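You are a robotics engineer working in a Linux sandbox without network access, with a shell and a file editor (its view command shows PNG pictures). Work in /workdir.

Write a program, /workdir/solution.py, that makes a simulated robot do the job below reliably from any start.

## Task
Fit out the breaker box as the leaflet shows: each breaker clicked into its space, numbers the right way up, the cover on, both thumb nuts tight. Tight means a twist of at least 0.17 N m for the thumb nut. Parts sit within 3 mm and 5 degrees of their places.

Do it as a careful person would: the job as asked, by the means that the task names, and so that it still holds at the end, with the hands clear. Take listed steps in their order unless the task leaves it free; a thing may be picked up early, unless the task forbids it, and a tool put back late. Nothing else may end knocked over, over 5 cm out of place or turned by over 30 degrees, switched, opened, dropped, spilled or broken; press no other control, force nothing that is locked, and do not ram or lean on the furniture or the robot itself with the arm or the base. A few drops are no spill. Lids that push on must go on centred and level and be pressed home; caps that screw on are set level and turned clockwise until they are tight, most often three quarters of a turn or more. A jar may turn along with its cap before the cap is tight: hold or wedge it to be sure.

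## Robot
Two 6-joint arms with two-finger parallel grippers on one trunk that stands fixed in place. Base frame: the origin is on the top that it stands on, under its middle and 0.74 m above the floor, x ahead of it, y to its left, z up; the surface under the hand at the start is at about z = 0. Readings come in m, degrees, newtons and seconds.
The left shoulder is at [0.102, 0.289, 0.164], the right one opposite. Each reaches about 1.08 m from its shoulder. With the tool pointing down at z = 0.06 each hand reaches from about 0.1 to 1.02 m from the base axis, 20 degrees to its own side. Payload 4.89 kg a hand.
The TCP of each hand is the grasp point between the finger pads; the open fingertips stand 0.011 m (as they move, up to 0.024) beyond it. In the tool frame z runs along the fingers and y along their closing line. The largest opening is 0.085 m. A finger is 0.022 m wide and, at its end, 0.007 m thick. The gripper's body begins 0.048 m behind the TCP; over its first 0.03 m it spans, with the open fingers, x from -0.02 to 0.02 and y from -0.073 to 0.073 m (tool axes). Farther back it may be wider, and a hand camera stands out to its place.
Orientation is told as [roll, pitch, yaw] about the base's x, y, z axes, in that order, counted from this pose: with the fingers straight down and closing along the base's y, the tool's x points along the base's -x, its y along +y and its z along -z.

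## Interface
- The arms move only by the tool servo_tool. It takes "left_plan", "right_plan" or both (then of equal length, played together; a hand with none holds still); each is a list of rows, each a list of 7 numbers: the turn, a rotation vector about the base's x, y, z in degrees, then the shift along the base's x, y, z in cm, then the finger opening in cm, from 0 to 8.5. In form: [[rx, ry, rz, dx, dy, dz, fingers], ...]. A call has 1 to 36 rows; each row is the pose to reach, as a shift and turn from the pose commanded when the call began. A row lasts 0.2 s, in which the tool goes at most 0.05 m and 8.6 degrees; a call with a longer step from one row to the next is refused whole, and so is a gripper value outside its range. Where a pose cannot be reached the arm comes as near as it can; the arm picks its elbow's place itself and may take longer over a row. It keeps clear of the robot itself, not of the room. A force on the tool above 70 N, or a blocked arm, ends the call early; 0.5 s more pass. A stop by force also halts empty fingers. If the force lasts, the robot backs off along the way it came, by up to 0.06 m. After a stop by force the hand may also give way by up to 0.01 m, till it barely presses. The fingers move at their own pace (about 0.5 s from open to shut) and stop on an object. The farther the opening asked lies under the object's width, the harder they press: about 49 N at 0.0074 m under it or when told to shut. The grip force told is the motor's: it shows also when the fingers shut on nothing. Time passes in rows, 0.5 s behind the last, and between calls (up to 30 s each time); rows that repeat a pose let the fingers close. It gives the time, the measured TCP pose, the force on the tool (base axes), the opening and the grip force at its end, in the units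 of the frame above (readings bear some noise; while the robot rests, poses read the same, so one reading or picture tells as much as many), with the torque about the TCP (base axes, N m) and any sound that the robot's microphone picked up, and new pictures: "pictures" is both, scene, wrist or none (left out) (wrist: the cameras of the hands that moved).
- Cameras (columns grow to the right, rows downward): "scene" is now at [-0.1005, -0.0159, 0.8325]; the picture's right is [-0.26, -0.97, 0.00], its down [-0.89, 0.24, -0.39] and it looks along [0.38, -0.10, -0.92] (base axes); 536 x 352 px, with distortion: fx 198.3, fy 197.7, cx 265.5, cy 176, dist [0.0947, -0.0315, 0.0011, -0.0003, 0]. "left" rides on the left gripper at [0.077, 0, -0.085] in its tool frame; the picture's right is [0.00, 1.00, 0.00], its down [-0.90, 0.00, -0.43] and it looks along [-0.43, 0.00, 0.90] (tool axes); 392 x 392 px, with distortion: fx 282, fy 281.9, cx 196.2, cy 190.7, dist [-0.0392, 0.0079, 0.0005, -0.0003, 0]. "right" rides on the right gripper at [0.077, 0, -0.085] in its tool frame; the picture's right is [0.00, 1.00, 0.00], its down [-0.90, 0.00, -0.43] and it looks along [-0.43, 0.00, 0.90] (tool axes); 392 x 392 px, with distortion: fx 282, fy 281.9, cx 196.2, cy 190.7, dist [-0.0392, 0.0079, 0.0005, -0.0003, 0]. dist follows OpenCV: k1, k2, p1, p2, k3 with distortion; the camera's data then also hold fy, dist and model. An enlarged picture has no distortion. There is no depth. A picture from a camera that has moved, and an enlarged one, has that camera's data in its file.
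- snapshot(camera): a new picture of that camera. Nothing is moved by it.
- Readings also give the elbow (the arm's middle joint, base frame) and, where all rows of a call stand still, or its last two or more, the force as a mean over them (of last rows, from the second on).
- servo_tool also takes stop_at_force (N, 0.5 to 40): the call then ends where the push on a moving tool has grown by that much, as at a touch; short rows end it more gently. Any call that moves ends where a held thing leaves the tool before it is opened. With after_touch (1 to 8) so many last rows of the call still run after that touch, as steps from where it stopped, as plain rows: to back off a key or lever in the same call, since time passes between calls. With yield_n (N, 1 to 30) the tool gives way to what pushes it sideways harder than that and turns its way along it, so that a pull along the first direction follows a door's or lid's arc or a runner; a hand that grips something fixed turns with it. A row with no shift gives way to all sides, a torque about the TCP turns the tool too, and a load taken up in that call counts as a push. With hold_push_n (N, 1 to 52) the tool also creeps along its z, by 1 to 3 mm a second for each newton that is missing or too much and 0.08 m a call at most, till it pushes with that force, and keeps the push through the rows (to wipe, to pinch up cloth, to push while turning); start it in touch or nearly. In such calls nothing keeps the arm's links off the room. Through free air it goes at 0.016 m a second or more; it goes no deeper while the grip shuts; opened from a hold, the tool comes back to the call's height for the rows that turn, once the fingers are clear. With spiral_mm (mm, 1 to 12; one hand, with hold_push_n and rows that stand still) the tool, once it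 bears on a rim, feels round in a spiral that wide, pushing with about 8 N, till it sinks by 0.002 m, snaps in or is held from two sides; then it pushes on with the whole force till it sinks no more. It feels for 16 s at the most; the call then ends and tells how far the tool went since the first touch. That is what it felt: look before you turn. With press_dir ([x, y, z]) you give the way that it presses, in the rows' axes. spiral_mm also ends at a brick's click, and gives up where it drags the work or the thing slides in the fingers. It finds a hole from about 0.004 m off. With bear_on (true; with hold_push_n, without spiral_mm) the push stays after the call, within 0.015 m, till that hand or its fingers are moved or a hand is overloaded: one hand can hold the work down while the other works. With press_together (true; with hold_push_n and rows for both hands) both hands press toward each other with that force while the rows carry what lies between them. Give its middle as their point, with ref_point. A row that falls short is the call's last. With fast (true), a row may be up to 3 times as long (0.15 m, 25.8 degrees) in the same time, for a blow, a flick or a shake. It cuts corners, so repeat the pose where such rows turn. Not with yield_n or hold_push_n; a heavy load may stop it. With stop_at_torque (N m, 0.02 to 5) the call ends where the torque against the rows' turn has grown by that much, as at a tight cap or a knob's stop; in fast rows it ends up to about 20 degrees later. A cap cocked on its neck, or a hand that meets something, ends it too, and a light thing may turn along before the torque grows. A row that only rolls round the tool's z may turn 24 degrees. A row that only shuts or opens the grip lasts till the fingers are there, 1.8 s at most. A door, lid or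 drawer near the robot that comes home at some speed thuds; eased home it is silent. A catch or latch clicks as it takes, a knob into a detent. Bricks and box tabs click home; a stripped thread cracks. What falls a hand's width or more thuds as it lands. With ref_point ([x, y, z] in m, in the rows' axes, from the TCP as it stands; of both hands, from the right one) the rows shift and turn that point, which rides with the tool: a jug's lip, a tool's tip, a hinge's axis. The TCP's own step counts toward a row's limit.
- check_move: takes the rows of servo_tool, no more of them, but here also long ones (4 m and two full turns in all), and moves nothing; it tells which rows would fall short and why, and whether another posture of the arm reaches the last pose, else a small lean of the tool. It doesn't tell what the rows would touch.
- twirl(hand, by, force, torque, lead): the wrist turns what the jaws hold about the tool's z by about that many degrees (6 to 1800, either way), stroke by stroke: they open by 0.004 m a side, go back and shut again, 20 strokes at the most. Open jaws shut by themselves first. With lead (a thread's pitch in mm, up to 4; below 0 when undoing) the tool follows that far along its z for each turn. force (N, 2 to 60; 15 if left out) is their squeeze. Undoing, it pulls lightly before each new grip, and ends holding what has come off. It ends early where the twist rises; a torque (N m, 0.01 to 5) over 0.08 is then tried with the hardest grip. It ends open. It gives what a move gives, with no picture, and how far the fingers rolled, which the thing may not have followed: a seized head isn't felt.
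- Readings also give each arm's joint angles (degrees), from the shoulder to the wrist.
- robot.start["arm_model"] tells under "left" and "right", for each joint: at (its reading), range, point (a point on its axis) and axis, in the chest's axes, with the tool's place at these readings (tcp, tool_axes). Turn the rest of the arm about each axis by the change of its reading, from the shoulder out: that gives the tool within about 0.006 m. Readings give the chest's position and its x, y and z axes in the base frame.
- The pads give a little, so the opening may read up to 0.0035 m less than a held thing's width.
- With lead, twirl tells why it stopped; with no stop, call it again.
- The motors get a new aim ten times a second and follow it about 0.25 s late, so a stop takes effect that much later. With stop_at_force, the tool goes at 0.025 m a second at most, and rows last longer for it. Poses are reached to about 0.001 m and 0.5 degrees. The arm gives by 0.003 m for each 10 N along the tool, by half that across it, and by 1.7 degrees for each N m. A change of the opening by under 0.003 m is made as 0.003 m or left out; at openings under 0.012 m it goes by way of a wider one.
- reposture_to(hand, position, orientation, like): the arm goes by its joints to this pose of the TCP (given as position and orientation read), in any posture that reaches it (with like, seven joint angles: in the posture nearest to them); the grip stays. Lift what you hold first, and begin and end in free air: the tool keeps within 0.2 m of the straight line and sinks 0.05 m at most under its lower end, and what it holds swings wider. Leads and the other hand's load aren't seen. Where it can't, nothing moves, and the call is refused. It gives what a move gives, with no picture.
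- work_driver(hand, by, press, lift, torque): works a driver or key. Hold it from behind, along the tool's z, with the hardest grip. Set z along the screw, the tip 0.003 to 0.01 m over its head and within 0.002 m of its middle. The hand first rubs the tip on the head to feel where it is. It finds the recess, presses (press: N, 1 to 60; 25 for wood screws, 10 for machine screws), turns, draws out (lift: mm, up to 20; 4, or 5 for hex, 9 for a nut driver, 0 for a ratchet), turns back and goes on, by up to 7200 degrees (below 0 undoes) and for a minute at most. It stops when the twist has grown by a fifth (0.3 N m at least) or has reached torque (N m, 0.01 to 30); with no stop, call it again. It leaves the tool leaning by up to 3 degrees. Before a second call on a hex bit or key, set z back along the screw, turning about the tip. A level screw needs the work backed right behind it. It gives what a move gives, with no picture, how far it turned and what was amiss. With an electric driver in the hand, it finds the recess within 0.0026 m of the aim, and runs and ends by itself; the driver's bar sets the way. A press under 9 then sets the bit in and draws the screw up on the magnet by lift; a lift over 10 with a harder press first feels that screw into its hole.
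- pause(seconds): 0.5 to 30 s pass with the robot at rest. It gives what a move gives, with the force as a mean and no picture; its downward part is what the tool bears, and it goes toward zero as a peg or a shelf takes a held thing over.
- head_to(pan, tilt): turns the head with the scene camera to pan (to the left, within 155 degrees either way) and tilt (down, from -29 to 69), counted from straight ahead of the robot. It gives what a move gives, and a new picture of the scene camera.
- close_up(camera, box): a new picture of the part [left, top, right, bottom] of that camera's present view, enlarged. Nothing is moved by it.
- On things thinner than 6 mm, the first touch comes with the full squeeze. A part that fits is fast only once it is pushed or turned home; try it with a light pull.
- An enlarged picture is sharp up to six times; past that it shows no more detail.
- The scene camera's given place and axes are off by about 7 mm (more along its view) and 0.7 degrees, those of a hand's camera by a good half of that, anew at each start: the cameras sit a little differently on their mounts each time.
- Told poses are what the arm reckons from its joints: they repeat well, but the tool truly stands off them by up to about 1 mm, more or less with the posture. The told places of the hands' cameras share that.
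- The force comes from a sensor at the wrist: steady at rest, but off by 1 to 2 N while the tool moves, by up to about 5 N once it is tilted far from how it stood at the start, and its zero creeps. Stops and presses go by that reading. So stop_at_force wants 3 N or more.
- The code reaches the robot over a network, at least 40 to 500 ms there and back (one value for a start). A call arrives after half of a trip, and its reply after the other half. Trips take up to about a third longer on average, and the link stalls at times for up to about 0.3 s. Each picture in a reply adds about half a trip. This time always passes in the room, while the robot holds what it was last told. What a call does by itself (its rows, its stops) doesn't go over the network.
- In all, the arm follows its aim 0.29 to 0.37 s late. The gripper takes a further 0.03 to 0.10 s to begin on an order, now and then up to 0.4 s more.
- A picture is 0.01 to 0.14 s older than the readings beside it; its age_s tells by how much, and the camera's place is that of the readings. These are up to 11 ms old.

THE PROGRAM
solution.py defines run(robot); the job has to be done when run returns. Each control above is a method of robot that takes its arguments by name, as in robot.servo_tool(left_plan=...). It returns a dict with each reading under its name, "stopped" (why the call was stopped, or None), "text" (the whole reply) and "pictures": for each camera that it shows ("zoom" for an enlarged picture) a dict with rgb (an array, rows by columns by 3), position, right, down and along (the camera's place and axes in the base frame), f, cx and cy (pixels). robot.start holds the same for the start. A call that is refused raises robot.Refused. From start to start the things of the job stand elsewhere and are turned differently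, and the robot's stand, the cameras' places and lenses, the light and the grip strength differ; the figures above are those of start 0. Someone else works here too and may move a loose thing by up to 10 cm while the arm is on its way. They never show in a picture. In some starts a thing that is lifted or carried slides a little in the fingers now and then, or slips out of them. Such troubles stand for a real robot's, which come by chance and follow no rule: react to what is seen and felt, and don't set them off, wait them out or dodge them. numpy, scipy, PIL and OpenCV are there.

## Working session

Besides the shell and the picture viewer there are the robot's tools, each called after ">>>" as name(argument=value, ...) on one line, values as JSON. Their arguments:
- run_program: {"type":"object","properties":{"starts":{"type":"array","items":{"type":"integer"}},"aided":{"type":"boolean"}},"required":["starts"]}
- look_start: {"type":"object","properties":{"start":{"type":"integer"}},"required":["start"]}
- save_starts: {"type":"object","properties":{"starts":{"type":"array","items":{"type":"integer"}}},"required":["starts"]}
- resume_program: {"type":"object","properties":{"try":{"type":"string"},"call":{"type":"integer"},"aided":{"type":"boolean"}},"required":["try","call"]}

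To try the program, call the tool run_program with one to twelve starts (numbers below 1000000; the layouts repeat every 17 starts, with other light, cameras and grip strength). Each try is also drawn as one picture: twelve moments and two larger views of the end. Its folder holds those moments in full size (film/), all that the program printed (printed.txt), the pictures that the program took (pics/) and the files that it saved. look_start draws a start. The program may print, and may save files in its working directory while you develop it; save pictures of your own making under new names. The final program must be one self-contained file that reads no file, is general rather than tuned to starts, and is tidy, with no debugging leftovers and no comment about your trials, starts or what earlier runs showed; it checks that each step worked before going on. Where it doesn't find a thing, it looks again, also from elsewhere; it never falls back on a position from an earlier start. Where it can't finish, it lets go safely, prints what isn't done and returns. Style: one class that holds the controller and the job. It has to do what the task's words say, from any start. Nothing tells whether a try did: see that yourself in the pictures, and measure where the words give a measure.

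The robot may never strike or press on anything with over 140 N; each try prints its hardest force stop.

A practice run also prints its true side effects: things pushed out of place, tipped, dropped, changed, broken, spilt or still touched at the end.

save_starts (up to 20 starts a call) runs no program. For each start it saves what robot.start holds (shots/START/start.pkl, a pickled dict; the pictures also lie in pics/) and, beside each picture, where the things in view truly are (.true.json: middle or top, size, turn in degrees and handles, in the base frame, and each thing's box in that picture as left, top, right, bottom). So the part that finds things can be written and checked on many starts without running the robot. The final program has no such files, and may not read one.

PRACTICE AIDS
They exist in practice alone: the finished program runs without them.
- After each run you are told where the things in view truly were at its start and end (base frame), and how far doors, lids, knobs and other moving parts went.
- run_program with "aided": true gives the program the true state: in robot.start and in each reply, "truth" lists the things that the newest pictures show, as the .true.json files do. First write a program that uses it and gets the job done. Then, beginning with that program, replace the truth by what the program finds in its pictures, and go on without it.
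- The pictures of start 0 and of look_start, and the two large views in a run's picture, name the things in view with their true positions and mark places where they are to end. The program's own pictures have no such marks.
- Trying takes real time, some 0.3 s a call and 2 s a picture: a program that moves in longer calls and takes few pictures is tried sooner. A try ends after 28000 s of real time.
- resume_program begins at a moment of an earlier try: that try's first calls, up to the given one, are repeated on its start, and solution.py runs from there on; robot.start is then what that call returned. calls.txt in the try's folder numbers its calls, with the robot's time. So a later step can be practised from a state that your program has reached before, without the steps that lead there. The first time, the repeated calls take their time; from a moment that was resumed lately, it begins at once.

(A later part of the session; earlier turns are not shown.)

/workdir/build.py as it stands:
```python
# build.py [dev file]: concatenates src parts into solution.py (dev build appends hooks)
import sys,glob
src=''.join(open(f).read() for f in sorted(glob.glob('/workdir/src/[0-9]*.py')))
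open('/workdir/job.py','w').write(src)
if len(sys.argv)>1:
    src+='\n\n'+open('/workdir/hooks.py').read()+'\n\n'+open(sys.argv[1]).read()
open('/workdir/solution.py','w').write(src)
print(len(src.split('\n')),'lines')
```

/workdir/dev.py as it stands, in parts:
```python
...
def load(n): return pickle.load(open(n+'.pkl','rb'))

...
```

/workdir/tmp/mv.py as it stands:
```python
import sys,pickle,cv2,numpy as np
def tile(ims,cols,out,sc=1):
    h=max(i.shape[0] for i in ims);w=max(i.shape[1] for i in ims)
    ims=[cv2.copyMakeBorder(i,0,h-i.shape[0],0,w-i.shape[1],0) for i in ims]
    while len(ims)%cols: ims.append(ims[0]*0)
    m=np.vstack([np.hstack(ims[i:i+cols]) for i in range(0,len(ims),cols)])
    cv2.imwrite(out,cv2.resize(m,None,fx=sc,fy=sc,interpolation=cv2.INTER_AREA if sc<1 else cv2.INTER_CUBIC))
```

```bash
cd /workdir; cat src/80_job.py hooks.py off.py; cat tmp/t_none.py tmp/t_end.py; cat tmp/e_self2.py
```

```text
    # ------------------------------------------------------------------ the job

    def make_move(self, move):
        """Carries out a planned move. Tells whether it has seated the part."""
        arm, thing = move.arm, move.thing
        self.pick(arm, thing, move.grasp)
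        if move.seat is None:
            self.set_down(arm, move.place)
            return False
        fit_in = {"cover": self.lay_cover, "nut": self.screw_nut}.get(thing.kind, self.plug_breaker)
        for _ in range(3):
            self.heard = ""
            if fit_in(arm, move.seat):
                self.let_go(arm, 0.012 if thing.kind == "nut" else 0.008)
                return self.confirm(arm, thing, move.seat)
            self.raise_load(arm)
        raise RuntimeError(f"the {thing.kind} doesn't go into its place")

    def raise_load(self, arm):
        """Draws the load straight up till it is higher than the box and all in it."""
        if not self.holding(arm):
            raise RuntimeError(f"the {arm.load.thing.kind} has slipped out")
        bottom = self.lowest(arm.load.thing.model, arm.aim @ arm.load.pose)
        self.slide(arm, self.shifted(arm.aim, (0, 0, max(0.0, 0.092 - bottom))), step=0.01)

    def confirm(self, arm, thing, seat):
        """Books a part as fitted. A breaker has clicked; the cover and the nuts must be seen to be down."""
        thing.pose = self.box.pose @ seat
        if thing.kind not in self.BREAKERS:
            if not self.refit(thing, self.close_views(arm, thing)):
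                raise RuntimeError(f"the {thing.kind} isn't where it was put")
            points = thing.model.marks[:, :3]
            if (self.carry(thing.pose, points) - self.carry(self.box.pose @ seat, points))[:, 2].max() > 0.003:
                raise RuntimeError(f"the {thing.kind} isn't right down")
        thing.seat = seat
        self.move_box(self.box.pose)
        return True

    def put_away(self, arm):
        """Sets the load down on a free spot, or else back where it was taken from."""
        load = arm.load
        self.raise_load(arm)
        load.thing.pose = self.tool(arm) @ load.pose
        grasp = Record(pose=np.linalg.inv(load.pose), width=load.grasp.width, cost=0)
        options = self.set_downs(arm, load.thing, load.thing.pose, self.resting(load.thing),
                                 self.free_spots(load.thing), [(grasp, Record(cost=0, hover=self.angles(arm)))])
        self.set_down(arm, load.origin if load.thing.kind == "cover" else next(options, (None, load.origin))[1])

    def recover(self):
        """After a mishap: empties the hands and draws them clear."""
        for arm in self.arms:
            arm.aim = self.tool(arm)
            if arm.load and self.holding(arm):
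                try:
                    self.put_away(arm)
                except RuntimeError:
                    if self.holding(arm):
                        raise
            if arm.load:
                self.dropped = self.carry(self.tool(arm) @ arm.load.pose, arm.load.thing.model.middle)
                self.forget(arm.load.thing)
                arm.load, arm.grip = None, arm.load.grasp.width + 0.008
            if arm.aim[2, 3] < 0.15:
                self.set_grip(arm, arm.grip)
                self.slide(arm, arm.aim @ self.frame((0, 0, -self.HOVER)), step=0.02)

    def install(self, kind, seats):
        """Fits one part of a kind into one of the given seats, moving it or its neighbours first where need be."""
        mishaps, move = 0, None
        for _ in range(40):
            try:
                self.find(self.BREAKERS if kind in self.BREAKERS else [kind], "left" if kind in self.BREAKERS else "right")
                if not self.loose(kind):
                    raise RuntimeError(f"no {kind} is to be seen")
                move = self.plan(self.loose(kind), seats)
                unseen = [thing for thing in self.loose(kind) if thing.inspected is None]
                if move is None and not unseen:
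                    raise RuntimeError(f"no hand can take hold of the {kind}")
                if move is None:
                    self.inspect(self.nearer_arm(self.middle(unseen[0])), unseen[0])
                elif move.thing.inspected is not move.arm:
                    self.inspect(move.arm, move.thing)
                elif self.make_move(move):
                    return
            except (RuntimeError, self.robot.Refused) as trouble:
                self.mishap(trouble)
                mishaps += 1
                if move:
                    move.thing.inspected, move.thing.failures = None, move.thing.failures + 1
                self.recover()
                if mishaps > 6 or not self.loose(kind) and 'to be seen' in str(trouble):
                    raise
        raise RuntimeError(f"the {kind} couldn't be brought to its place")

    def mishap(self, trouble):
        print(f"trying again: {trouble}")

    def steps(self):
        """The leaflet's steps in their order: a name, the kind of part, and its seats in the box's frame."""
        for kind in self.BREAKERS:
            for number, (wanted, x) in enumerate(self.SPACES, 1):
                if wanted == kind:
                    yield f"the {kind} breaker in space {number}", kind, [self.frame((x / 1000, 0, 0.011))]
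        yield "the cover", "cover", [self.frame((0, 0, 0.056), (0, 0, yaw)) for yaw in (0, 180)]
        for name, y in (("the upper nut", 0.068), ("the lower nut", -0.068)):
            yield name, "nut", [self.frame((0, y, 0.058), (0, 0, yaw)) for yaw in range(0, 360, 45)]

    def work(self):
        left = list(self.steps())
        try:
            self.survey()
            while left:
                self.install(*left[0][1:])
                left.pop(0)
            for arm in self.arms:
                self.park(arm)
        except (RuntimeError, self.robot.Refused) as trouble:
            print(f"Stopped, as {trouble}. Not done: {', '.join(step[0] for step in left)}.")


def run(robot):
    BreakerBoxJob(robot).work()
import os, pickle, time, traceback, functools
np.set_printoptions(precision=4, suppress=True, linewidth=200)
LOG=open('log.txt','w')
def log(*a): print(*a,file=LOG,flush=True)
def r1(x,k=1): return np.round(np.array(x,float),k).tolist()
class Dev(BreakerBoxJob):
    nview=0; truth={}; ncall=0; verbose=False; quiet=0; t0=time.time()
    def now(self): return '[%d %.0fs]'%(self.ncall,self.state['time_s'])
    def call(self,name,**k):
        r=super().call(name,**k); self.ncall+=1
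        e=[l for l in r['text'].split('\n') if not l.startswith(("left_","right_","chest","head","time_s","truth")) and "joints allow" not in l and l.strip()]
        arm=[a for a in self.arms if a.name+'_plan' in k or k.get('hand')==a.name]
        odd=r.get('stopped') or (e and name not in('close_up','head_to','snapshot'))
        if arm and (odd or self.verbose):
            a=arm[0]; p=self.tool(a)[:3,3]; F=self.reading(a,'wrist_force')
            if self.box is not None and self.verbose: p=self.carry(np.linalg.inv(self.box.pose),p); F=F@self.box.pose[:3,:3]
            log('      *',self.now(),name,a.name,'p',r1(p*1000),'F',r1(F),'T',r1(self.reading(a,'torque'),2),'open',r1(self.reading(a,'opening')*1000),[x[:230] for x in e])
        if r.get('truth') and name in('close_up','head_to','snapshot'): self.truth=r['truth']
        return r
    def picture(self,camera,around=None):
        v=super().picture(camera,around); self.nview+=1; v.id=self.nview
        d=dict(camera=camera.name,mount=camera.mount,holder=v.holder,focal=v.focal,centre=v.centre,rgb=v.rgb,robot=v.robot,truth=self.truth,time=self.state['time_s'],wood=camera.wood,
               things=[(t.kind,t.pose,t.seat) for t in self.things],loads=[(a.name,a.load.thing.kind,a.load.pose) for a in self.arms if a.load])
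        pickle.dump(d,open('v%03d.pkl'%v.id,'wb'))
        return v
    def fit(self,*a,**k):
        r=super().fit(*a,**k); self.lastfits.append(r); return r
    lastfits=[]
    def sups(self): s=' '.join('%.2f/%d'%r[1:] for r in self.lastfits[:3])+(' best %.2f of %d'%(max(r[1] for r in self.lastfits),len(self.lastfits)) if len(self.lastfits)>3 else ''); self.lastfits=[]; return s
    def desc(self,t): return '%s@%s tilt %.0f'%(t.kind,r1(self.middle(t)*1000,1),np.degrees(np.arccos(np.clip(t.pose[2,2],-1,1))))
    def detect(self,kinds,views,area):
        r=super().detect(kinds,views,area)
        if kinds: log(self.now(),'detect',len(kinds),'v',[v.id for v in views],[self.desc(t)+' m%.2f'%t.merit for t in r])
        return r
    def calibrate(self,arm):
        self.lastfits=[]; r=super().calibrate(arm); log(self.now(),'calibrate',arm.name,r,self.sups(),r1(self.box.pose[:3,3]*1000),r1(np.degrees(np.arctan2(self.box.pose[1,0],self.box.pose[0,0])),2)); return r
    def refit(self,t,views):
        self.lastfits=[]; p=t.pose; r=super().refit(t,views); log('   refit',self.desc(t),r,self.sups(),'v',[v.id for v in views],'moved %.1f'%(1000*np.linalg.norm(self.middle(t)-self.carry(p,t.model.middle)))); return r
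    def plan(self,things,seats):
        t=time.process_time(); m=super().plan(things,seats)
        if m is None: log(self.now(),'plan NONE',[self.desc(x) for x in things]); return m
        T=m.thing.pose@m.grasp.pose
        log(self.now(),'plan',m.arm.name,self.desc(m.thing),'w%.0f lean %.0f'%(m.grasp.width*1000,np.degrees(np.arccos(min(1,-T[2,2])))),'SEAT' if m.seat is not None else 'to %s lean %.0f up %.0f'%(r1(m.place[:2,3]*1000,0),np.degrees(np.arccos(min(1,-(m.place@m.grasp.pose)[2,2]))),m.place[2,2]),'cpu %.1f'%(time.process_time()-t)); return m
    def pick(self,arm,thing,grasp):
        self.lastfits=[]; super().pick(arm,thing,grasp)
    def set_grip(self,arm,o):
        if o==0: log('   hover',self.sups(),'v',self.nview)
        super().set_grip(arm,o)
    def check_load(self,arm,view):
        self.lastfits=[]; p=arm.load.pose; super().check_load(arm,view); d=self.difference(p,arm.load.pose); g=self.difference(np.linalg.inv(arm.load.grasp.pose),arm.load.pose)
        log('   load v%d'%view.id,self.sups(),'change',r1(d[0]*1000),r1(d[1]),'vs ideal',r1(g[0]*1000),r1(g[1]),'open',r1(self.reading(arm,'opening')*1000))
    def check_box(self,view):
        self.lastfits=[]; p=self.box.pose
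        try: super().check_box(view)
        finally: d=self.difference(p,self.box.pose); log('   box v%d'%view.id,self.sups(),'change',r1(d[0]@p[:3,:3]*1000),r1(d[1][2],2))
    def loud(f):
        def g(self,*a):
            self.verbose=True
            try: return getattr(BreakerBoxJob,f)(self,*a)
            finally: self.verbose=False
        return g
    plug_breaker=loud('plug_breaker'); lay_cover=loud('lay_cover'); screw_nut=loud('screw_nut')
    def confirm(self,arm,t,seat):
        try: return super().confirm(arm,t,seat)
        finally:
            if t.kind not in self.BREAKERS: log('   confirm',t.kind,t.seat is not None,'seat',r1((self.box.pose@seat@self.frame(t.model.middle))[:3,3]*1000))
    def mishap(self,t):
        log(self.now(),'MISHAP',t,self.sups(),'v',self.nview); print(self.now(),t)
    def install(self,kind,seats):
        log(self.now(),'=== install',kind,r1(seats[0][:3,3]*1000),'real %.0f'%(time.time()-self.t0))
        pickle.dump(dict(things=[(t.kind,t.pose,t.seat,t.moved) for t in self.things],mounts=[c.mount for c in (*self.arms,self.head)],wood=[c.wood for c in (*self.arms,self.head)],
            head=self.head.pose,surface=self.surface,uneven=self.uneven,furniture=self.furniture,nview=self.nview),open('state%04d.pkl'%self.ncall,'wb'))
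        return super().install(kind,seats)
    def restore(self,f):
        d=pickle.load(open(f,'rb'))
        for k,p,s,m in d['things']:
            t=self.add(k,p); t.seat=s; t.moved=m
            if k=='box': self.box=t
        for c,m,w in zip((*self.arms,self.head),d['mounts'],d['wood']): c.mount=m; c.wood=w
        self.head.pose=d['head']; self.surface=d['surface']; self.uneven=d['uneven']; self.furniture=d['furniture']
def resumed(robot,run,state):
    S=pickle.load(open('/workdir/runs/%s/start.pkl'%run,'rb')) if os.path.exists('/workdir/runs/%s/start.pkl'%run) else pickle.load(open('/workdir/shots/%s/start.pkl'%run.split('start')[1],'rb'))
    for k in ('arm_model','pictures'): robot.start[k]=S[k]
    j=Dev(robot); j.restore('/workdir/runs/%s/state%04d.pkl'%(run,state)); j.ncall=state
    for a in j.arms: a.grip=float(j.reading(a,'opening'))
    return j
def run(robot):
    pickle.dump({k:robot.start[k] for k in ('arm_model','pictures')},open('start.pkl','wb'))
    j=Dev(robot)
    try: j.work()
    except Exception: log(traceback.format_exc()); raise
    log(j.now(),'END real %.0f'%(time.time()-j.t0))
import pickle,numpy as np,time,glob,cv2,importlib,sys
from job import *
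np.set_printoptions(precision=3,suppress=True,linewidth=200)
def mk(start=0):
    class R: pass
    R.start=pickle.load(open(f'/workdir/shots/{start%17}/start.pkl','rb'))
    j=BreakerBoxJob(R); j.state=dict(j.state)
    for a in j.arms: setq(j,a,j.parking(a))
    return j
def setq(j,a,q,opening=0.085):
    T=j.forward(a,q)[0]; d=np.degrees(q)
    j.state[a.name+'_joint angles']=[d[0],d[1],0,*d[2:]]; j.state[a.name+'_position']=T[:3,3]
    j.state[a.name+'_orientation']=Rotation.from_matrix((T@j.TOOL_DOWN)[:3,:3]).as_euler('xyz',degrees=True); a.aim=T; j.state[a.name+'_opening']=opening
def view(j,run,i,mount=False):
    d=pickle.load(open(f'{run}/v{i:03d}.pkl','rb'))
    cam={'left':j.arms[0],'right':j.arms[1],'scene':j.head}[d['camera']]
    if mount: cam.mount=d['mount']
    d['robot']=np.vstack([j.mast[:-1],d['robot'][3:]]) if d['robot'][2,2]>0.8 else d['robot']
    v=Record(camera=cam,holder=d['holder'],focal=d['focal'],centre=d['centre'],rgb=d['rgb'],robot=d['robot'],truth=d['truth'],id=i,things=d['things'])
    return j.develop(v)
sys.path.insert(0,'/workdir/tmp')
from mv import tile
def draw(j,v,items,sc=2,others=None):
    im=cv2.resize(v.rgb[:,:,::-1],None,fx=sc,fy=sc,interpolation=cv2.INTER_CUBIC); im=(255*(im/255.)**0.8).astype(np.uint8)
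    for k,(m,p) in enumerate(items):
        o=np.vstack([j.table]+[j.placed(q,n.solids) for i,(n,q) in enumerate(items) if i!=k])
        mk_=j.visible_marks(m,p,v,o)
        for u in j.project(v,j.carry(p,mk_[:,:3]))[0]: cv2.circle(im,tuple(np.round(((u+.5)*sc-.5)*8).astype(int)),8,[(0,255,0),(0,0,255),(255,0,255),(255,255,0),(0,255,255),(255,80,0),(0,140,255)][k%7],-1,cv2.LINE_AA,3)
    return im
def yaw(p): return np.degrees(np.arctan2(p[1,0],p[0,0]))
def truth(run,n): return [t for t in pickle.load(open(run+'/truth.pkl','rb')) if t['name'].endswith(n)]
def calmk(s):
    c=pickle.load(open('/workdir/tmp/cal.pkl','rb'))[s]; j=mk(s)
    for cam,m,w in zip([*j.arms,j.head],c['mounts'],c['wood']): cam.mount=m; cam.wood=w
    j.box=j.add('box',c['box']); return j,f'/workdir/runs/010_start{s}'
DATA=[0,1,2,3,5,6,7,9,10,12,13]
def run(robot):
    j=resumed(robot,'012_start3',216); L,R=j.arms
    steps=list(j.steps())
    try:
        for s in steps[7:]: j.install(*s[1:])
        for a in j.arms: j.park(a)
    except Exception: log(traceback.format_exc())
import sys,re,collections; sys.path.insert(0,'/workdir')
from off import *
from scipy.optimize import minimize
j=mk(3); S=pickle.load(open('tmp/selfS.pkl','rb'))
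def skel(arm,q):
    T,(ac,el,kn,ce)=j.forward(arm,q); return dict(T=T,ac=ac,inw=ac*arm.side,el=el,kn=kn,ce=ce,z=T[:3,2],base=arm.base,off=np.array(arm.offsets))
def stack(L): return {k:np.array([d[k] for d in L])*(1000 if k in('el','kn','ce','base','off') else 1) for k in L[0]}
A=stack([skel(j.arms[s[0]=='right'],s[2]) for s in S]); O=stack([skel(j.arms[s[0]!='right'],s[1]) for s in S])
ok=np.array([s[4]=='ok' for s in S]); oth=np.array(['other' in s[4] for s in S]); op=np.array([s[3] for s in S]); N=len(S)
P0=dict(colr=60,col0=63,col1=183,shor=60,sho0=38,sho1=158,uppr=50,elbr=55,elb0=27,elb1=147,forer=38,w1r=40,w2r=40,w3r=40,gripr=40,grip1=140,
        fx=11,fy=52,fz=13,bx=19,by=70,bz0=-75,bz1=-30,cx0=40,cx1=90,cy=20,cz0=-110,cz1=-75,
        m0x=-20,m0z=0,m1x=-150,m1z=720,mr=30,n0x=0,n0z=0,n1z=100,nr=20,own=22,other=20,mast=20)
K=list(P0)
def caps(X,p):
    up,mid,out=(X['off'][:,i:i+1]*X['ac'] for i in range(3)); b=X['base']; Z=np.array([0,0,1.])
    return dict(col=(b*[1,1,0]+p['col0']*Z,b*[1,1,0]+p['col1']*Z,p['colr']),sho=(b+p['sho0']*X['inw'],b+p['sho1']*X['inw'],p['shor']),upp=(b+up,X['el']+up,p['uppr']),
      elb=(X['el']+p['elb0']*X['inw'],X['el']+p['elb1']*X['inw'],p['elbr']),fore=(X['el']+mid,X['kn']+mid,p['forer']),w1=(X['kn']-20*X['inw'],X['kn']+out,p['w1r']),
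      w2=(X['kn']+out,X['ce'],p['w2r']),w3=(X['ce']-20*X['z'],X['ce']+100*X['z'],p['w3r']),grip=(X['ce']+100*X['z'],X['ce']+p['grip1']*X['z'],p['gripr']))
def cc(a,b):
    p,d1=a[0],a[1]-a[0]; q,d2=np.broadcast_to(b[0],p.shape),np.broadcast_to(b[1]-b[0],p.shape); r=p-q
    aa,e,f,c,bb=(d1*d1).sum(1),(d2*d2).sum(1),(d2*r).sum(1),(d1*r).sum(1),(d1*d2).sum(1)
    s=np.clip((bb*f-c*e)/(aa*e-bb*bb+1e-6),0,1); t=np.clip((bb*s+f)/e,0,1); s=np.clip((bb*t-c)/aa,0,1)
    return np.linalg.norm(r+d1*s[:,None]-d2*t[:,None],axis=1)-a[2]-b[2]
Rm=A['T'][:,:3,:3]; tp=A['T'][:,:3,3]*1000
def bc(box,c):
    a=np.einsum('ni,nij->nj',c[0]-tp,Rm); d=np.einsum('ni,nij->nj',c[1]-tp,Rm)-a; lo,hi=box; x=(lo+hi)/2+0*a; dd=(d*d).sum(1)
    for _ in range(4):
        y=a+d*np.clip(((x-a)*d).sum(1)/dd,0,1)[:,None]; x=np.clip(y,lo,hi)
    return np.linalg.norm(x-y,axis=1)-c[2]
USEOP=int(sys.argv[1])
def gaps(p):
    C,D=caps(A,p),caps(O,p); sh=((op-8.5)*5*USEOP)[:,None]*np.array([0,1,0])
    H=dict(fing=(np.array([-p['fx'],-p['fy'],-40])-sh,np.array([p['fx'],p['fy'],p['fz']])+sh),body=(np.array([-p['bx'],-p['by'],p['bz0']])-sh*.8,np.array([p['bx'],p['by'],p['bz1']])+sh*.8),cam=(np.array([p['cx0'],-p['cy'],p['cz0']]),np.array([p['cx1'],p['cy'],p['cz1']])))
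    M=dict(m=(np.array([p['m0x'],0,p['m0z']]),np.array([p['m1x'],0,p['m1z']]),p['mr']),n=(np.array([p['n0x'],0,p['n0z']]),np.array([p['n0x'],0,p['n1z']]),p['nr']))
    g={}
    for h,B in H.items():
        for l in ('col','sho','upp','fore'): g[h,l]=bc(B,C[l])-p['own']
        for m in M: g[h,m]=bc(B,M[m])-p['mast']
        for l in ('col','sho'): g[h,'o_'+l]=bc(B,D[l])-p['other']
    for a in ('grip','w3','w2','w1','fore','elb','upp'):
        if a in('grip','w3','w2','w1'):
            for l in ('col','sho','upp'): g[a,l]=cc(C[a],C[l])-p['own']
            for l in ('col','sho','upp','elb','fore'): g[a,'o_'+l]=cc(C[a],D[l])-p['other']
        for m in M: g[a,m]=cc(C[a],M[m])-p['mast']
    return g
x0=np.array([P0[k] for k in K],float); sig=np.array([3 if k[-1]=='r' and k not in('mr','nr','other') else 40 if k[0] in 'mn' and k!='mast' else 12 for k in K])
def res(x):
    g=np.min(list(gaps(dict(zip(K,x))).values()),0); e=np.where(ok,np.maximum(0,1-g),np.maximum(0,g+1)); return np.r_[e/np.sqrt(1+e/6)/2,(x-x0)/sig]
from scipy.optimize import least_squares
r=least_squares(res,x0,diff_step=None,x_scale=sig,max_nfev=40); p=dict(zip(K,r.x)); print('cost',r.cost,{k:round(v) for k,v in p.items()})
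G=gaps(p); keys=list(G); M=np.array(list(G.values())).T; g=M.min(1); who=M.argmin(1)
print('fail gap pct',np.percentile(g[~ok],(5,50,90,97,99,100)).round(0),'ok gap pct',np.percentile(g[ok],(0,1,3,10)).round(0))
for k in np.unique(who[~ok]): b=(who==k)&~ok; print(keys[k],b.sum(),np.percentile(g[b],(0,50,90,100)).round(0),'ok min',M[ok,k].min().round(0),end=' | ')
```

```bash
cd /workdir; python build.py; for s in 25 26 27; do echo == $s; grep -n -B4 -A7 "slipped" runs/017_start$s/log.txt | cut -c1-330; done | head -150
```

```text
1474 lines
== 25
12-   refit single@[155.7, 169.3, 42.4] tilt 0 None 0.85/106 v [19, 20] moved 0.0
13-[47 141s] plan left double@[104.6, 293.7, 32.7] tilt 88 w76 lean 33 to [478.0, 409.0] lean 30 up 0 cpu 1.0
14-   hover 0.98/133 v 21
15-      * [53 157s] servo_tool left p [100.6, 283.2, 95.6] F [0.2, 0.4, 0.9] T [-0.13, 0.04, -0.04] open 43.9 ['stopped in row 5 (left hand): the held thing left the tool; the commanded pose is now the measured one']
16:[54 157s] MISHAP the double has slipped out  v 22
17-[58 168s] detect 1 v [23] ['double@[103.3, 289.9, 33.1] tilt 87 m1.87']
18-[64 184s] detect 1 v [23, 24, 25, 26] ['double@[104.1, 289.3, 33.1] tilt 87 m1.72']
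19-[64 184s] plan left double@[104.1, 289.3, 33.1] tilt 87 w76 lean 27 to [479.0, 409.0] lean 22 up -0 cpu 0.8
20-   refit single@[230.1, 305.8, 20.0] tilt 83 True 0.81/327 0.83/328 0.67/328 v [27, 28] moved 1.1
21-   refit single@[156.8, 168.9, 42.8] tilt 0 True 0.83/153 0.85/157 0.81/146 v [27, 28] moved 1.2
22-   refit double@[103.9, 289.6, 33.1] tilt 87 True 0.90/250 0.90/248 0.91/248 v [27, 28] moved 0.4
23-[68 197s] plan left double@[103.9, 289.6, 33.1] tilt 87 w76 lean 27 to [479.0, 409.0] lean 22 up -0 cpu 1.1
== 26
105-   refit single@[371.1, 373.3, 20.3] tilt 90 True 0.78/319 0.78/319 0.66/329 v [49, 50] moved 0.6
106-[165 358s] plan left single@[431.7, 251.6, 16.1] tilt 99 w76 lean 61 to [580.0, 349.0] lean 38 up 1 cpu 0.4
107-   hover 0.82/126 v 51
108-      * [171 371s] servo_tool left p [431.3, 251.9, 86.0] F [0.5, 1.0, 0.1] T [-0.15, -0.01, 0.12] open 42.4 ['stopped in row 5 (left hand): the held thing left the tool; the commanded pose is now the measured one']
109:[172 371s] MISHAP the single has slipped out  v 52
110-[176 380s] detect 1 v [53] ['single@[426.4, 254.9, 16.7] tilt 100 m1.60']
111-[182 393s] detect 1 v [53, 54, 55, 56] ['single@[425.6, 254.1, 16.4] tilt 99 m1.56']
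112-[182 393s] plan left single@[371.1, 373.3, 20.3] tilt 90 w76 lean 23 to [580.0, 369.0] lean 68 up 1 cpu 0.4
113-   refit single@[371.6, 372.4, 20.8] tilt 90 True 0.84/269 0.83/276 0.81/273 v [57, 58] moved 1.2
114-   refit single@[425.6, 254.1, 16.4] tilt 99 None 0.81/102 v [57, 58] moved 0.0
115-[186 405s] plan left single@[371.6, 372.4, 20.8] tilt 90 w76 lean 23 to [580.0, 369.0] lean 68 up 1 cpu 0.5
116-   hover 0.94/171 v 59
== 27
165-   refit single@[515.9, 410.5, 12.7] tilt 90 True 0.94/238 0.94/232 0.93/232 v [92, 93] moved 0.9
166-[316 798s] plan left single@[515.9, 410.5, 12.7] tilt 90 w76 lean 53 to [557.0, 420.0] lean 38 up 1 cpu 0.8
167-   hover 0.80/117 v 94
168-      * [322 814s] servo_tool left p [516.2, 408.4, 83.0] F [-0.3, 0.2, 4.5] T [0.43, 0.05, 0.02] open 29.4 ['stopped in row 5 (left hand): the held thing left the tool; the commanded pose is now the measured one']
169:[323 814s] MISHAP the single has slipped out  v 95
170-[327 825s] detect 1 v [96] ['single@[516.9, 401.4, 14.5] tilt 90 m1.80']
171-[333 841s] detect 1 v [96, 97, 98, 99] ['single@[518.2, 403.3, 12.4] tilt 90 m1.65']
172-[333 841s] plan left single@[518.2, 403.3, 12.4] tilt 90 w76 lean 53 to [557.0, 400.0] lean 38 up 1 cpu 0.6
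173-   refit single@[518.1, 403.9, 12.4] tilt 90 True 0.88/240 0.87/239 0.89/239 v [100, 101] moved 0.6
174-[337 856s] plan left single@[518.1, 403.9, 12.4] tilt 90 w76 lean 52 to [557.0, 400.0] lean 38 up 1 cpu 0.8
175-   hover 0.86/117 v 102
176-   load v103 1.00/50 change [-0.4, -0.0, 0.1] [-0.1, -0.2, 0.1] vs ideal [-0.4, -0.0, 0.7] [-0.1, -0.2, 0.1] open 76.2
```

```bash
cd /workdir; python - <<'E'
import pickle,glob,numpy as np
for f in sorted(glob.glob('shots/*/start.pkl'),key=lambda f:(int(f.split('/')[1])%17,int(f.split('/')[1]))):
    S=pickle.load(open(f,'rb')); n=int(f.split('/')[1])
    print(n%17,n,np.round(S['left_position'],2),np.round(S['left_orientation']),np.round(S['right_position'],2),np.round(S['right_orientation']))
E
```

```text
0 0 [0.57 0.44 0.25] [ 0.  0. -0.] [ 0.47 -0.09  0.35] [0. 0. 0.]
0 1003 [0.55 0.4  0.34] [0. 0. 0.] [ 0.54 -0.14  0.3 ] [0. 0. 0.]
1 1 [0.33 0.73 0.26] [ 0. -0.  0.] [0.47 0.02 0.26] [0. 0. 0.]
1 1004 [0.35 0.74 0.32] [-0.  0.  0.] [ 0.56 -0.06  0.34] [0. 0. 0.]
2 2 [0.49 0.35 0.28] [0. 0. 0.] [ 0.54 -0.17  0.26] [0. 0. 0.]
2 1005 [0.52 0.33 0.33] [0. 0. 0.] [ 0.54 -0.17  0.27] [0. 0. 0.]
3 3 [0.48 0.4  0.27] [ 0.  0. -0.] [ 0.51 -0.28  0.27] [0. 0. 0.]
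3 1006 [0.58 0.4  0.35] [0. 0. 0.] [ 0.51 -0.28  0.27] [0. 0. 0.]
4 4 [0.58 0.49 0.31] [0. 0. 0.] [ 0.55 -0.09  0.32] [ 0. -0.  0.]
4 1007 [0.64 0.47 0.28] [0. 0. 0.] [ 0.56 -0.07  0.35] [0. 0. 0.]
5 5 [0.46 0.46 0.29] [0. 0. 0.] [ 0.56 -0.08  0.3 ] [ 0. -0.  0.]
5 1008 [0.59 0.52 0.27] [0. 0. 0.] [ 0.47 -0.01  0.3 ] [ 0. -0.  0.]
6 6 [0.49 0.34 0.26] [0. 0. 0.] [ 0.56 -0.06  0.28] [0. 0. 0.]
6 1009 [0.63 0.4  0.32] [-0.  0. -0.] [ 0.55 -0.11  0.34] [ 0. -0. -0.]
7 7 [0.57 0.47 0.31] [0. 0. 0.] [ 0.56 -0.05  0.25] [ 0. -0.  0.]
7 1010 [0.57 0.43 0.32] [0. 0. 0.] [ 0.56 -0.01  0.33] [ 0. -0.  0.]
8 8 [0.65 0.25 0.31] [0. 0. 0.] [ 0.42 -0.61  0.31] [0. 0. 0.]
8 1011 [0.62 0.23 0.32] [0. 0. 0.] [ 0.42 -0.61  0.32] [-0.  0.  0.]
9 9 [0.6  0.49 0.25] [0. 0. 0.] [0.47 0.01 0.3 ] [0. 0. 0.]
9 1012 [0.55 0.51 0.26] [0. 0. 0.] [ 0.56 -0.04  0.32] [0. 0. 0.]
10 10 [0.55 0.53 0.32] [ 0. -0.  0.] [ 0.56 -0.08  0.34] [0. 0. 0.]
10 1013 [0.51 0.36 0.35] [0. 0. 0.] [ 0.55 -0.11  0.35] [0. 0. 0.]
11 11 [0.48 0.44 0.33] [0. 0. 0.] [ 0.43 -0.53  0.35] [0. 0. 0.]
11 1014 [0.58 0.39 0.28] [0. 0. 0.] [ 0.43 -0.52  0.31] [0. 0. 0.]
12 12 [0.55 0.52 0.35] [0. 0. 0.] [ 0.51 -0.28  0.27] [0. 0. 0.]
12 29 [0.5  0.47 0.29] [0. 0. 0.] [ 0.65 -0.28  0.29] [0. 0. 0.]
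12 46 [0.49 0.41 0.3 ] [0. 0. 0.] [ 0.65 -0.28  0.3 ] [0. 0. 0.]
12 63 [0.57 0.54 0.31] [0. 0. 0.] [ 0.51 -0.28  0.27] [0. 0. 0.]
12 80 [0.55 0.53 0.26] [0. 0. 0.] [ 0.51 -0.28  0.27] [0. 0. 0.]
12 1015 [0.47 0.46 0.35] [-0. -0.  0.] [ 0.51 -0.28  0.27] [ 0. -0.  0.]
13 13 [0.5  0.48 0.29] [0. 0. 0.] [0.39 0.03 0.35] [0. 0. 0.]
13 1016 [0.42 0.49 0.32] [0. 0. 0.] [0.39 0.02 0.35] [-0. -0.  0.]
14 14 [0.28 0.76 0.32] [0. 0. 0.] [0.38 0.07 0.3 ] [0. 0. 0.]
14 1017 [0.29 0.77 0.28] [0. 0. 0.] [0.47 0.03 0.27] [ 0. -0.  0.]
15 15 [0.29 0.76 0.28] [ 0.  0. -0.] [ 0.51 -0.28  0.27] [ 0. -0.  0.]
15 1018 [0.29 0.77 0.29] [0. 0. 0.] [ 0.51 -0.28  0.27] [0. 0. 0.]
16 16 [0.53 0.37 0.28] [-0.  0. -0.] [ 0.55 -0.13  0.29] [ 0. -0.  0.]
16 1019 [0.62 0.48 0.31] [-0.  0.  0.] [ 0.55 -0.1   0.33] [0. 0. 0.]
```

```bash
cd /workdir; ls shots/29 shots/29/pics runs/017_start29 runs/017_start29/film; python - <<'E'
import cv2,glob,numpy as np,sys
sys.path.insert(0,'tmp')
fs=sorted(glob.glob('shots/29/pics/*.png'))
ims=[cv2.imread(f) for f in fs]
ims=[cv2.resize(i,None,fx=700/i.shape[0],fy=700/i.shape[0],interpolation=cv2.INTER_CUBIC) for i in ims if True]
print(fs)
cv2.imwrite('tmp/a.png',np.hstack([ims[2],ims[1]]))
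E
```

```text
runs/017_start29:
calls.txt
film
film.png
log.txt
pics
printed.txt
solution.py
start.pkl

runs/017_start29/film:
00_0s.png
01_0s.png
02_4s.png
03_4s.png
04_4s.png
05_4s.png
06_10s.png
07_10s.png
08_10s.png
09_10s.png
10_10s.png
11_10s.png

shots/29:
pics
start.pkl

shots/29/pics:
000_left.json
000_left.png
000_left.true.json
000_right.json
000_right.png
000_right.true.json
000_scene.json
000_scene.png
000_scene.true.json
['shots/29/pics/000_left.png', 'shots/29/pics/000_right.png', 'shots/29/pics/000_scene.png']
```

View /workdir/tmp/a.png

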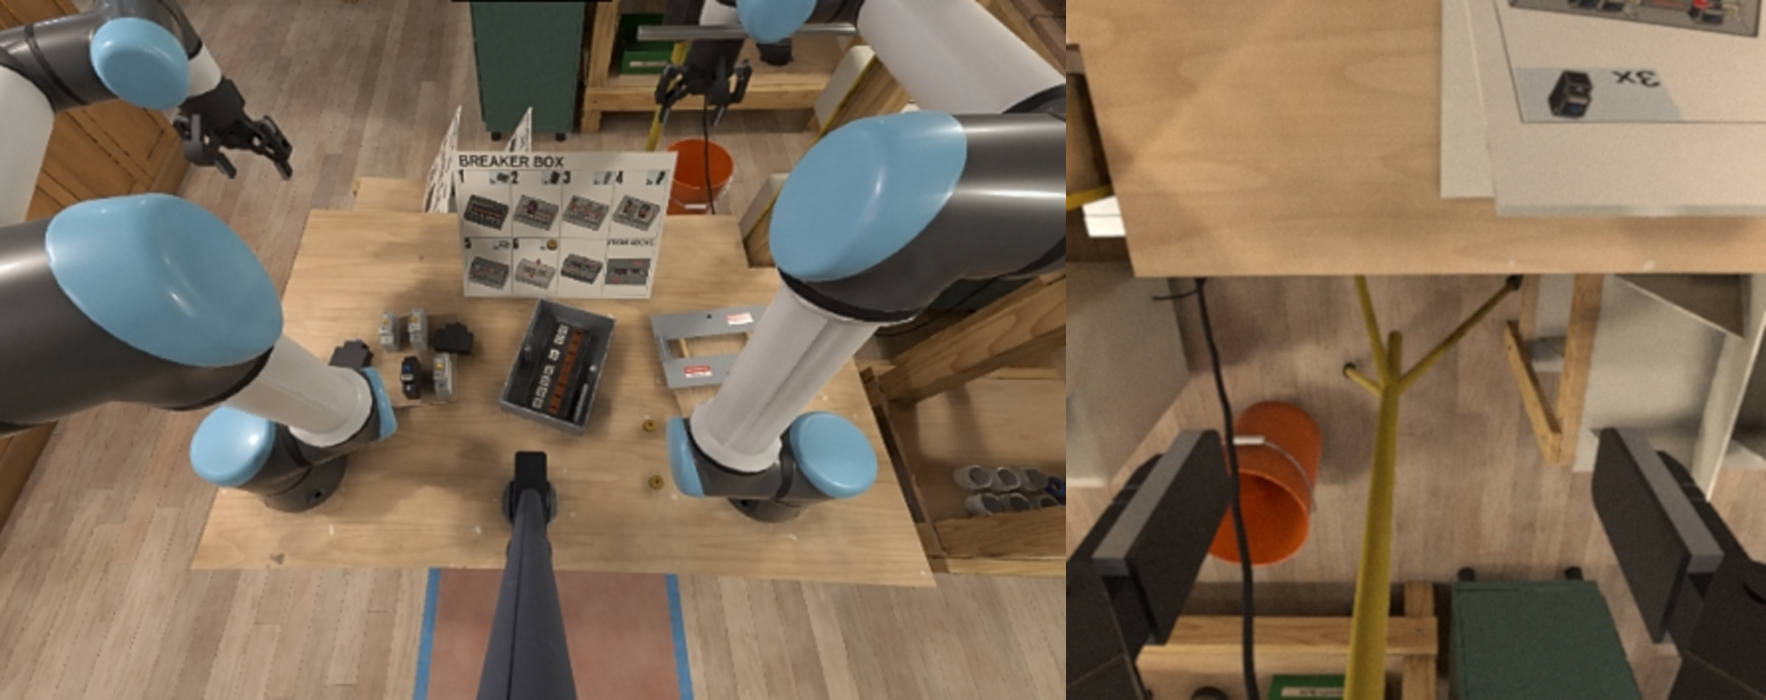

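```bash
cd /workdir; grep -n "left the tool" runs/017_start*/log.txt | grep -v MISHAP | cut -c1-170; echo; sed -n '176,260p' runs/017_start27/log.txt | cut -c1-260
```

```text
runs/017_start25/log.txt:15:      * [53 157s] servo_tool left p [100.6, 283.2, 95.6] F [0.2, 0.4, 0.9] T [-0.13, 0.04, -0.04] open 43.9 ['stopped in row 5 (left hand): th
runs/017_start26/log.txt:108:      * [171 371s] servo_tool left p [431.3, 251.9, 86.0] F [0.5, 1.0, 0.1] T [-0.15, -0.01, 0.12] open 42.4 ['stopped in row 5 (left hand): 
runs/017_start26/log.txt:118:      * [194 419s] servo_tool left p [330.2, 362.1, 59.5] F [0.0, -0.3, -0.1] T [0.03, -0.01, -0.01] open 0.0 ['stopped in row 5 (left hand):
runs/017_start26/log.txt:194:      * [329 684s] servo_tool left p [56.8, -153.7, 133.2] F [-0.2, -0.1, 0.4] T [0.01, -0.04, 0.01] open 0.0 ['heard: thud', 'stopped in row
runs/017_start27/log.txt:160:      * [302 753s] servo_tool left p [559.3, 390.8, 61.5] F [0.8, 0.5, 0.2] T [-0.08, 0.16, 0.01] open 26.9 ['stopped in row 7 (left hand): t
runs/017_start27/log.txt:168:      * [322 814s] servo_tool left p [516.2, 408.4, 83.0] F [-0.3, 0.2, 4.5] T [0.43, 0.05, 0.02] open 29.4 ['stopped in row 5 (left hand): t
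runs/017_start27/log.txt:184:      * [362 912s] servo_tool left p [-89.4, -73.7, 161.2] F [-1.4, -0.1, 1.5] T [-0.07, 0.21, 0.0] open 0.0 ['stopped in row 13 (left hand):

   load v103 1.00/50 change [-0.4, -0.0, 0.1] [-0.1, -0.2, 0.1] vs ideal [-0.4, -0.0, 0.7] [-0.1, -0.2, 0.1] open 76.2
   load v104 1.00/50 change [-0.1, -0.0, 0.2] [-0.1, 0.3, 0.1] vs ideal [-0.5, -0.0, 0.9] [-0.1, 0.1, 0.1] open 76.2
      * [348 883s] servo_tool left p [551.1, 390.4, 33.7] F [0.4, -0.2, 1.5] T [-0.13, 0.24, 0.08] open 76.2 ["stopped in row 8 (left hand): the force on the tool changed by as much as was asked; the commanded pose now lies on the row's line, as far along as t
[350 887s] plan left single@[556.8, 400.0, 34.8] tilt 0 w44 lean 0 SEAT cpu 0.0
   refit single@[556.4, 400.0, 34.5] tilt 0 True 0.86/285 0.86/285 0.72/285 v [105, 106] moved 0.5
[354 893s] plan left single@[556.4, 400.0, 34.5] tilt 0 w44 lean 0 SEAT cpu 0.0
   hover 0.92/141 v 107
   load v108 0.89/122 change [-0.7, -0.0, 0.5] [0.0, -0.8, 0.0] vs ideal [-1.1, -0.0, 0.5] [0.0, -1.0, 0.0] open 44.2
      * [362 912s] servo_tool left p [-89.4, -73.7, 161.2] F [-1.4, -0.1, 1.5] T [-0.07, 0.21, 0.0] open 0.0 ['stopped in row 13 (left hand): the held thing left the tool; the commanded pose is now the measured one']
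[362 912s] MISHAP the left arm stopped on its way: stopped in row 13 (left hand): the held thing left the tool; the commanded pose is now the measured one  v 108
[364 920s] detect 1 v [109] []
[370 938s] detect 1 v [109, 110, 111, 112] []
[370 938s] detect 1 v [109, 110, 111, 112] []
[372 964s] detect 1 v [113] []
[373 964s] detect 1 v [114] []
[374 964s] detect 1 v [115] []
[375 964s] detect 1 v [116] []
[376 964s] detect 1 v [117] []
[377 964s] detect 1 v [118] []
[378 964s] detect 1 v [119] []
[384 1003s] detect 1 v [119, 120, 121, 122] []
[384 1003s] detect 1 v [119, 120, 121, 122] []
[387 1033s] detect 1 v [123] []
[393 1051s] detect 1 v [123, 124, 125, 126] []
[393 1051s] detect 1 v [123, 124, 125, 126] []
[395 1081s] detect 1 v [127] []
[401 1100s] detect 1 v [127, 128, 129, 130] []
[401 1100s] detect 1 v [127, 128, 129, 130] []
[405 1134s] detect 1 v [131] []
[411 1150s] detect 1 v [131, 132, 133, 134] []
[411 1150s] detect 1 v [131, 132, 133, 134] []
[413 1175s] detect 1 v [135] []
[417 1187s] detect 1 v [135, 136, 137] []
[417 1187s] detect 1 v [135, 136, 137] []
[419 1208s] detect 1 v [138] []
[419 1208s] detect 1 v [138] []
[419 1208s] detect 1 v [138] []
[419 1208s] MISHAP no single is to be seen 0.38/96 0.33/87 0.33/111 best 0.73 of 189 v 138
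[419 1208s] END real 4096
```

```bash
cd /workdir; grep -n "MISHAP" runs/017_start{21,22,24,26,28}/log.txt | cut -c1-230; tail -n 32 runs/017_start26/log.txt | cut -c1-260
```

```text
runs/017_start21/log.txt:20:[62 188s] MISHAP the right arm has no free way  v 23
runs/017_start21/log.txt:24:[64 191s] MISHAP the right arm has no free way  v 23
runs/017_start22/log.txt:14:[48 147s] MISHAP the left arm stopped on its way: out of reach  v 20
runs/017_start22/log.txt:21:[61 171s] MISHAP the double is stuck  v 23
runs/017_start22/log.txt:24:[66 180s] MISHAP the left arm stopped on its way: out of reach  v 24
runs/017_start22/log.txt:27:[71 188s] MISHAP the left arm stopped on its way: out of reach  v 25
runs/017_start22/log.txt:30:[76 195s] MISHAP the left arm stopped on its way: out of reach  v 26
runs/017_start22/log.txt:33:[81 203s] MISHAP the left arm stopped on its way: out of reach  v 27
runs/017_start22/log.txt:36:[86 210s] MISHAP the left arm stopped on its way: out of reach  v 28
runs/017_start24/log.txt:184:[316 626s] MISHAP the box isn't in sight  v 88
runs/017_start26/log.txt:109:[172 371s] MISHAP the single has slipped out  v 52
runs/017_start26/log.txt:119:[194 419s] MISHAP the left arm stopped on its way: stopped in row 5 (left hand): the held thing left the tool; the commanded pose is now the measured one  v 60
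runs/017_start26/log.txt:187:[315 664s] MISHAP a finger met something on its way to the nut 0.97/75 v 95
runs/017_start26/log.txt:195:[329 684s] MISHAP the left arm stopped on its way: stopped in row 6 (left hand): the held thing left the tool; the commanded pose is now the measured one  v 99
runs/017_start26/log.txt:203:[349 747s] MISHAP a finger met something on its way to the nut 0.96/75 v 106
runs/017_start26/log.txt:209:[358 758s] MISHAP a finger met something on its way to the nut 0.92/75 v 109
runs/017_start26/log.txt:215:[367 769s] MISHAP a finger met something on its way to the nut 0.92/75 v 112
runs/017_start26/log.txt:221:[374 779s] MISHAP the left arm stopped on its way: out of reach  v 114
runs/017_start26/log.txt:227:[383 790s] MISHAP a finger met something on its way to the nut 0.95/75 v 117
runs/017_start28/log.txt:16:[54 146s] MISHAP the left arm stopped on its way: out of reach  v 22
[340 715s] detect 1 v [100, 101, 102, 103] ['nut@[195.8, -305.4, 13.6] tilt 0 m1.79']
[340 715s] plan left nut@[75.9, -292.0, 8.0] tilt 0 w25 lean 0 SEAT cpu 0.2
   refit nut@[76.3, -291.5, 8.3] tilt 0 True 0.97/154 0.97/154 0.74/184 v [104, 105] moved 0.7
   refit nut@[196.7, -305.5, 17.4] tilt 180 True 0.73/104 0.76/104 0.81/111 v [104, 105] moved 3.9
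[346 742s] plan left nut@[76.3, -291.5, 8.3] tilt 0 w25 lean 0 SEAT cpu 0.1
      * [349 747s] servo_tool left p [76.2, -291.7, 86.6] F [0.2, 0.1, 0.2] T [0.0, 0.02, 0.01] open 40.8 ['left hand out of reach, approached as far as the arm can: row 1 (row 1: the arm would meet the other arm; short by 0.018 m and 0.0 degrees)']
[349 747s] MISHAP a finger met something on its way to the nut 0.96/75 v 106
[351 750s] plan left nut@[76.3, -291.5, 8.3] tilt 0 w25 lean 0 SEAT cpu 0.1
   refit nut@[76.2, -291.4, 8.0] tilt 0 True 0.86/153 0.87/153 0.67/184 v [107, 108] moved 0.3
   refit nut@[194.5, -304.2, 19.7] tilt 180 True 0.71/72 0.70/107 0.56/95 v [107, 108] moved 3.4
[355 755s] plan left nut@[76.2, -291.4, 8.0] tilt 0 w25 lean 0 SEAT cpu 0.1
      * [358 758s] servo_tool left p [76.0, -290.9, 85.8] F [-0.5, 0.1, 0.4] T [0.02, -0.07, 0.02] open 40.4 ['left hand out of reach, approached as far as the arm can: row 1 (row 1: the arm would meet the other arm; short by 0.016 m and 0.0 degrees)']
[358 758s] MISHAP a finger met something on its way to the nut 0.92/75 v 109
[360 761s] plan left nut@[76.2, -291.4, 8.0] tilt 0 w25 lean 0 SEAT cpu 0.1
   refit nut@[76.0, -291.9, 8.0] tilt 0 True 0.88/153 0.89/153 0.70/184 v [110, 111] moved 0.5
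   refit nut@[194.1, -304.1, 20.0] tilt 180 True 0.72/72 0.71/106 0.60/94 v [110, 111] moved 0.5
[364 765s] plan left nut@[76.0, -291.9, 8.0] tilt 0 w25 lean 0 SEAT cpu 0.1
      * [367 769s] servo_tool left p [78.6, -291.2, 88.1] F [0.3, -0.2, 0.5] T [0.05, 0.04, 0.0] open 40.8 ['left hand out of reach, approached as far as the arm can: row 1 (row 1: the arm would meet the other arm; short by 0.02 m and 0.0 degrees)']
[367 769s] MISHAP a finger met something on its way to the nut 0.92/75 v 112
[369 772s] plan left nut@[76.0, -291.9, 8.0] tilt 0 w25 lean 0 SEAT cpu 0.1
   refit nut@[76.0, -291.3, 8.0] tilt 0 True 0.90/154 0.92/156 0.71/186 v [113, 114] moved 0.5
   refit nut@[196.2, -305.6, 17.8] tilt 180 True 0.67/72 0.76/97 0.69/85 v [113, 114] moved 3.4
[373 776s] plan left nut@[76.0, -291.3, 8.0] tilt 0 w25 lean 0 SEAT cpu 0.1
      * [374 779s] servo_tool left p [79.5, -290.8, 86.9] F [0.2, -0.1, 0.3] T [0.01, 0.04, -0.01] open 41.2 ['left hand out of reach, approached as far as the arm can: row 5 (row 5: the arm would meet the other arm; short by 0.004 m and 3.0 degrees)']
[374 779s] MISHAP the left arm stopped on its way: out of reach  v 114
[376 782s] plan left nut@[76.0, -291.3, 8.0] tilt 0 w25 lean 0 SEAT cpu 0.1
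   refit nut@[76.1, -291.5, 8.0] tilt 0 True 0.86/158 0.88/156 0.67/186 v [115, 116] moved 0.2
   refit nut@[195.8, -305.0, 18.3] tilt 180 True 0.75/93 0.77/93 0.64/81 v [115, 116] moved 0.8
[380 786s] plan left nut@[76.1, -291.5, 8.0] tilt 0 w25 lean 0 SEAT cpu 0.1
      * [383 790s] servo_tool left p [77.5, -291.8, 88.7] F [0.6, -0.1, -0.6] T [0.03, 0.09, 0.0] open 41.2 ['left hand out of reach, approached as far as the arm can: row 1 (row 1: the arm would meet the other arm; short by 0.02 m and 0.0 degrees)']
[383 790s] MISHAP a finger met something on its way to the nut 0.95/75 v 117
[385 792s] END real 2841
```

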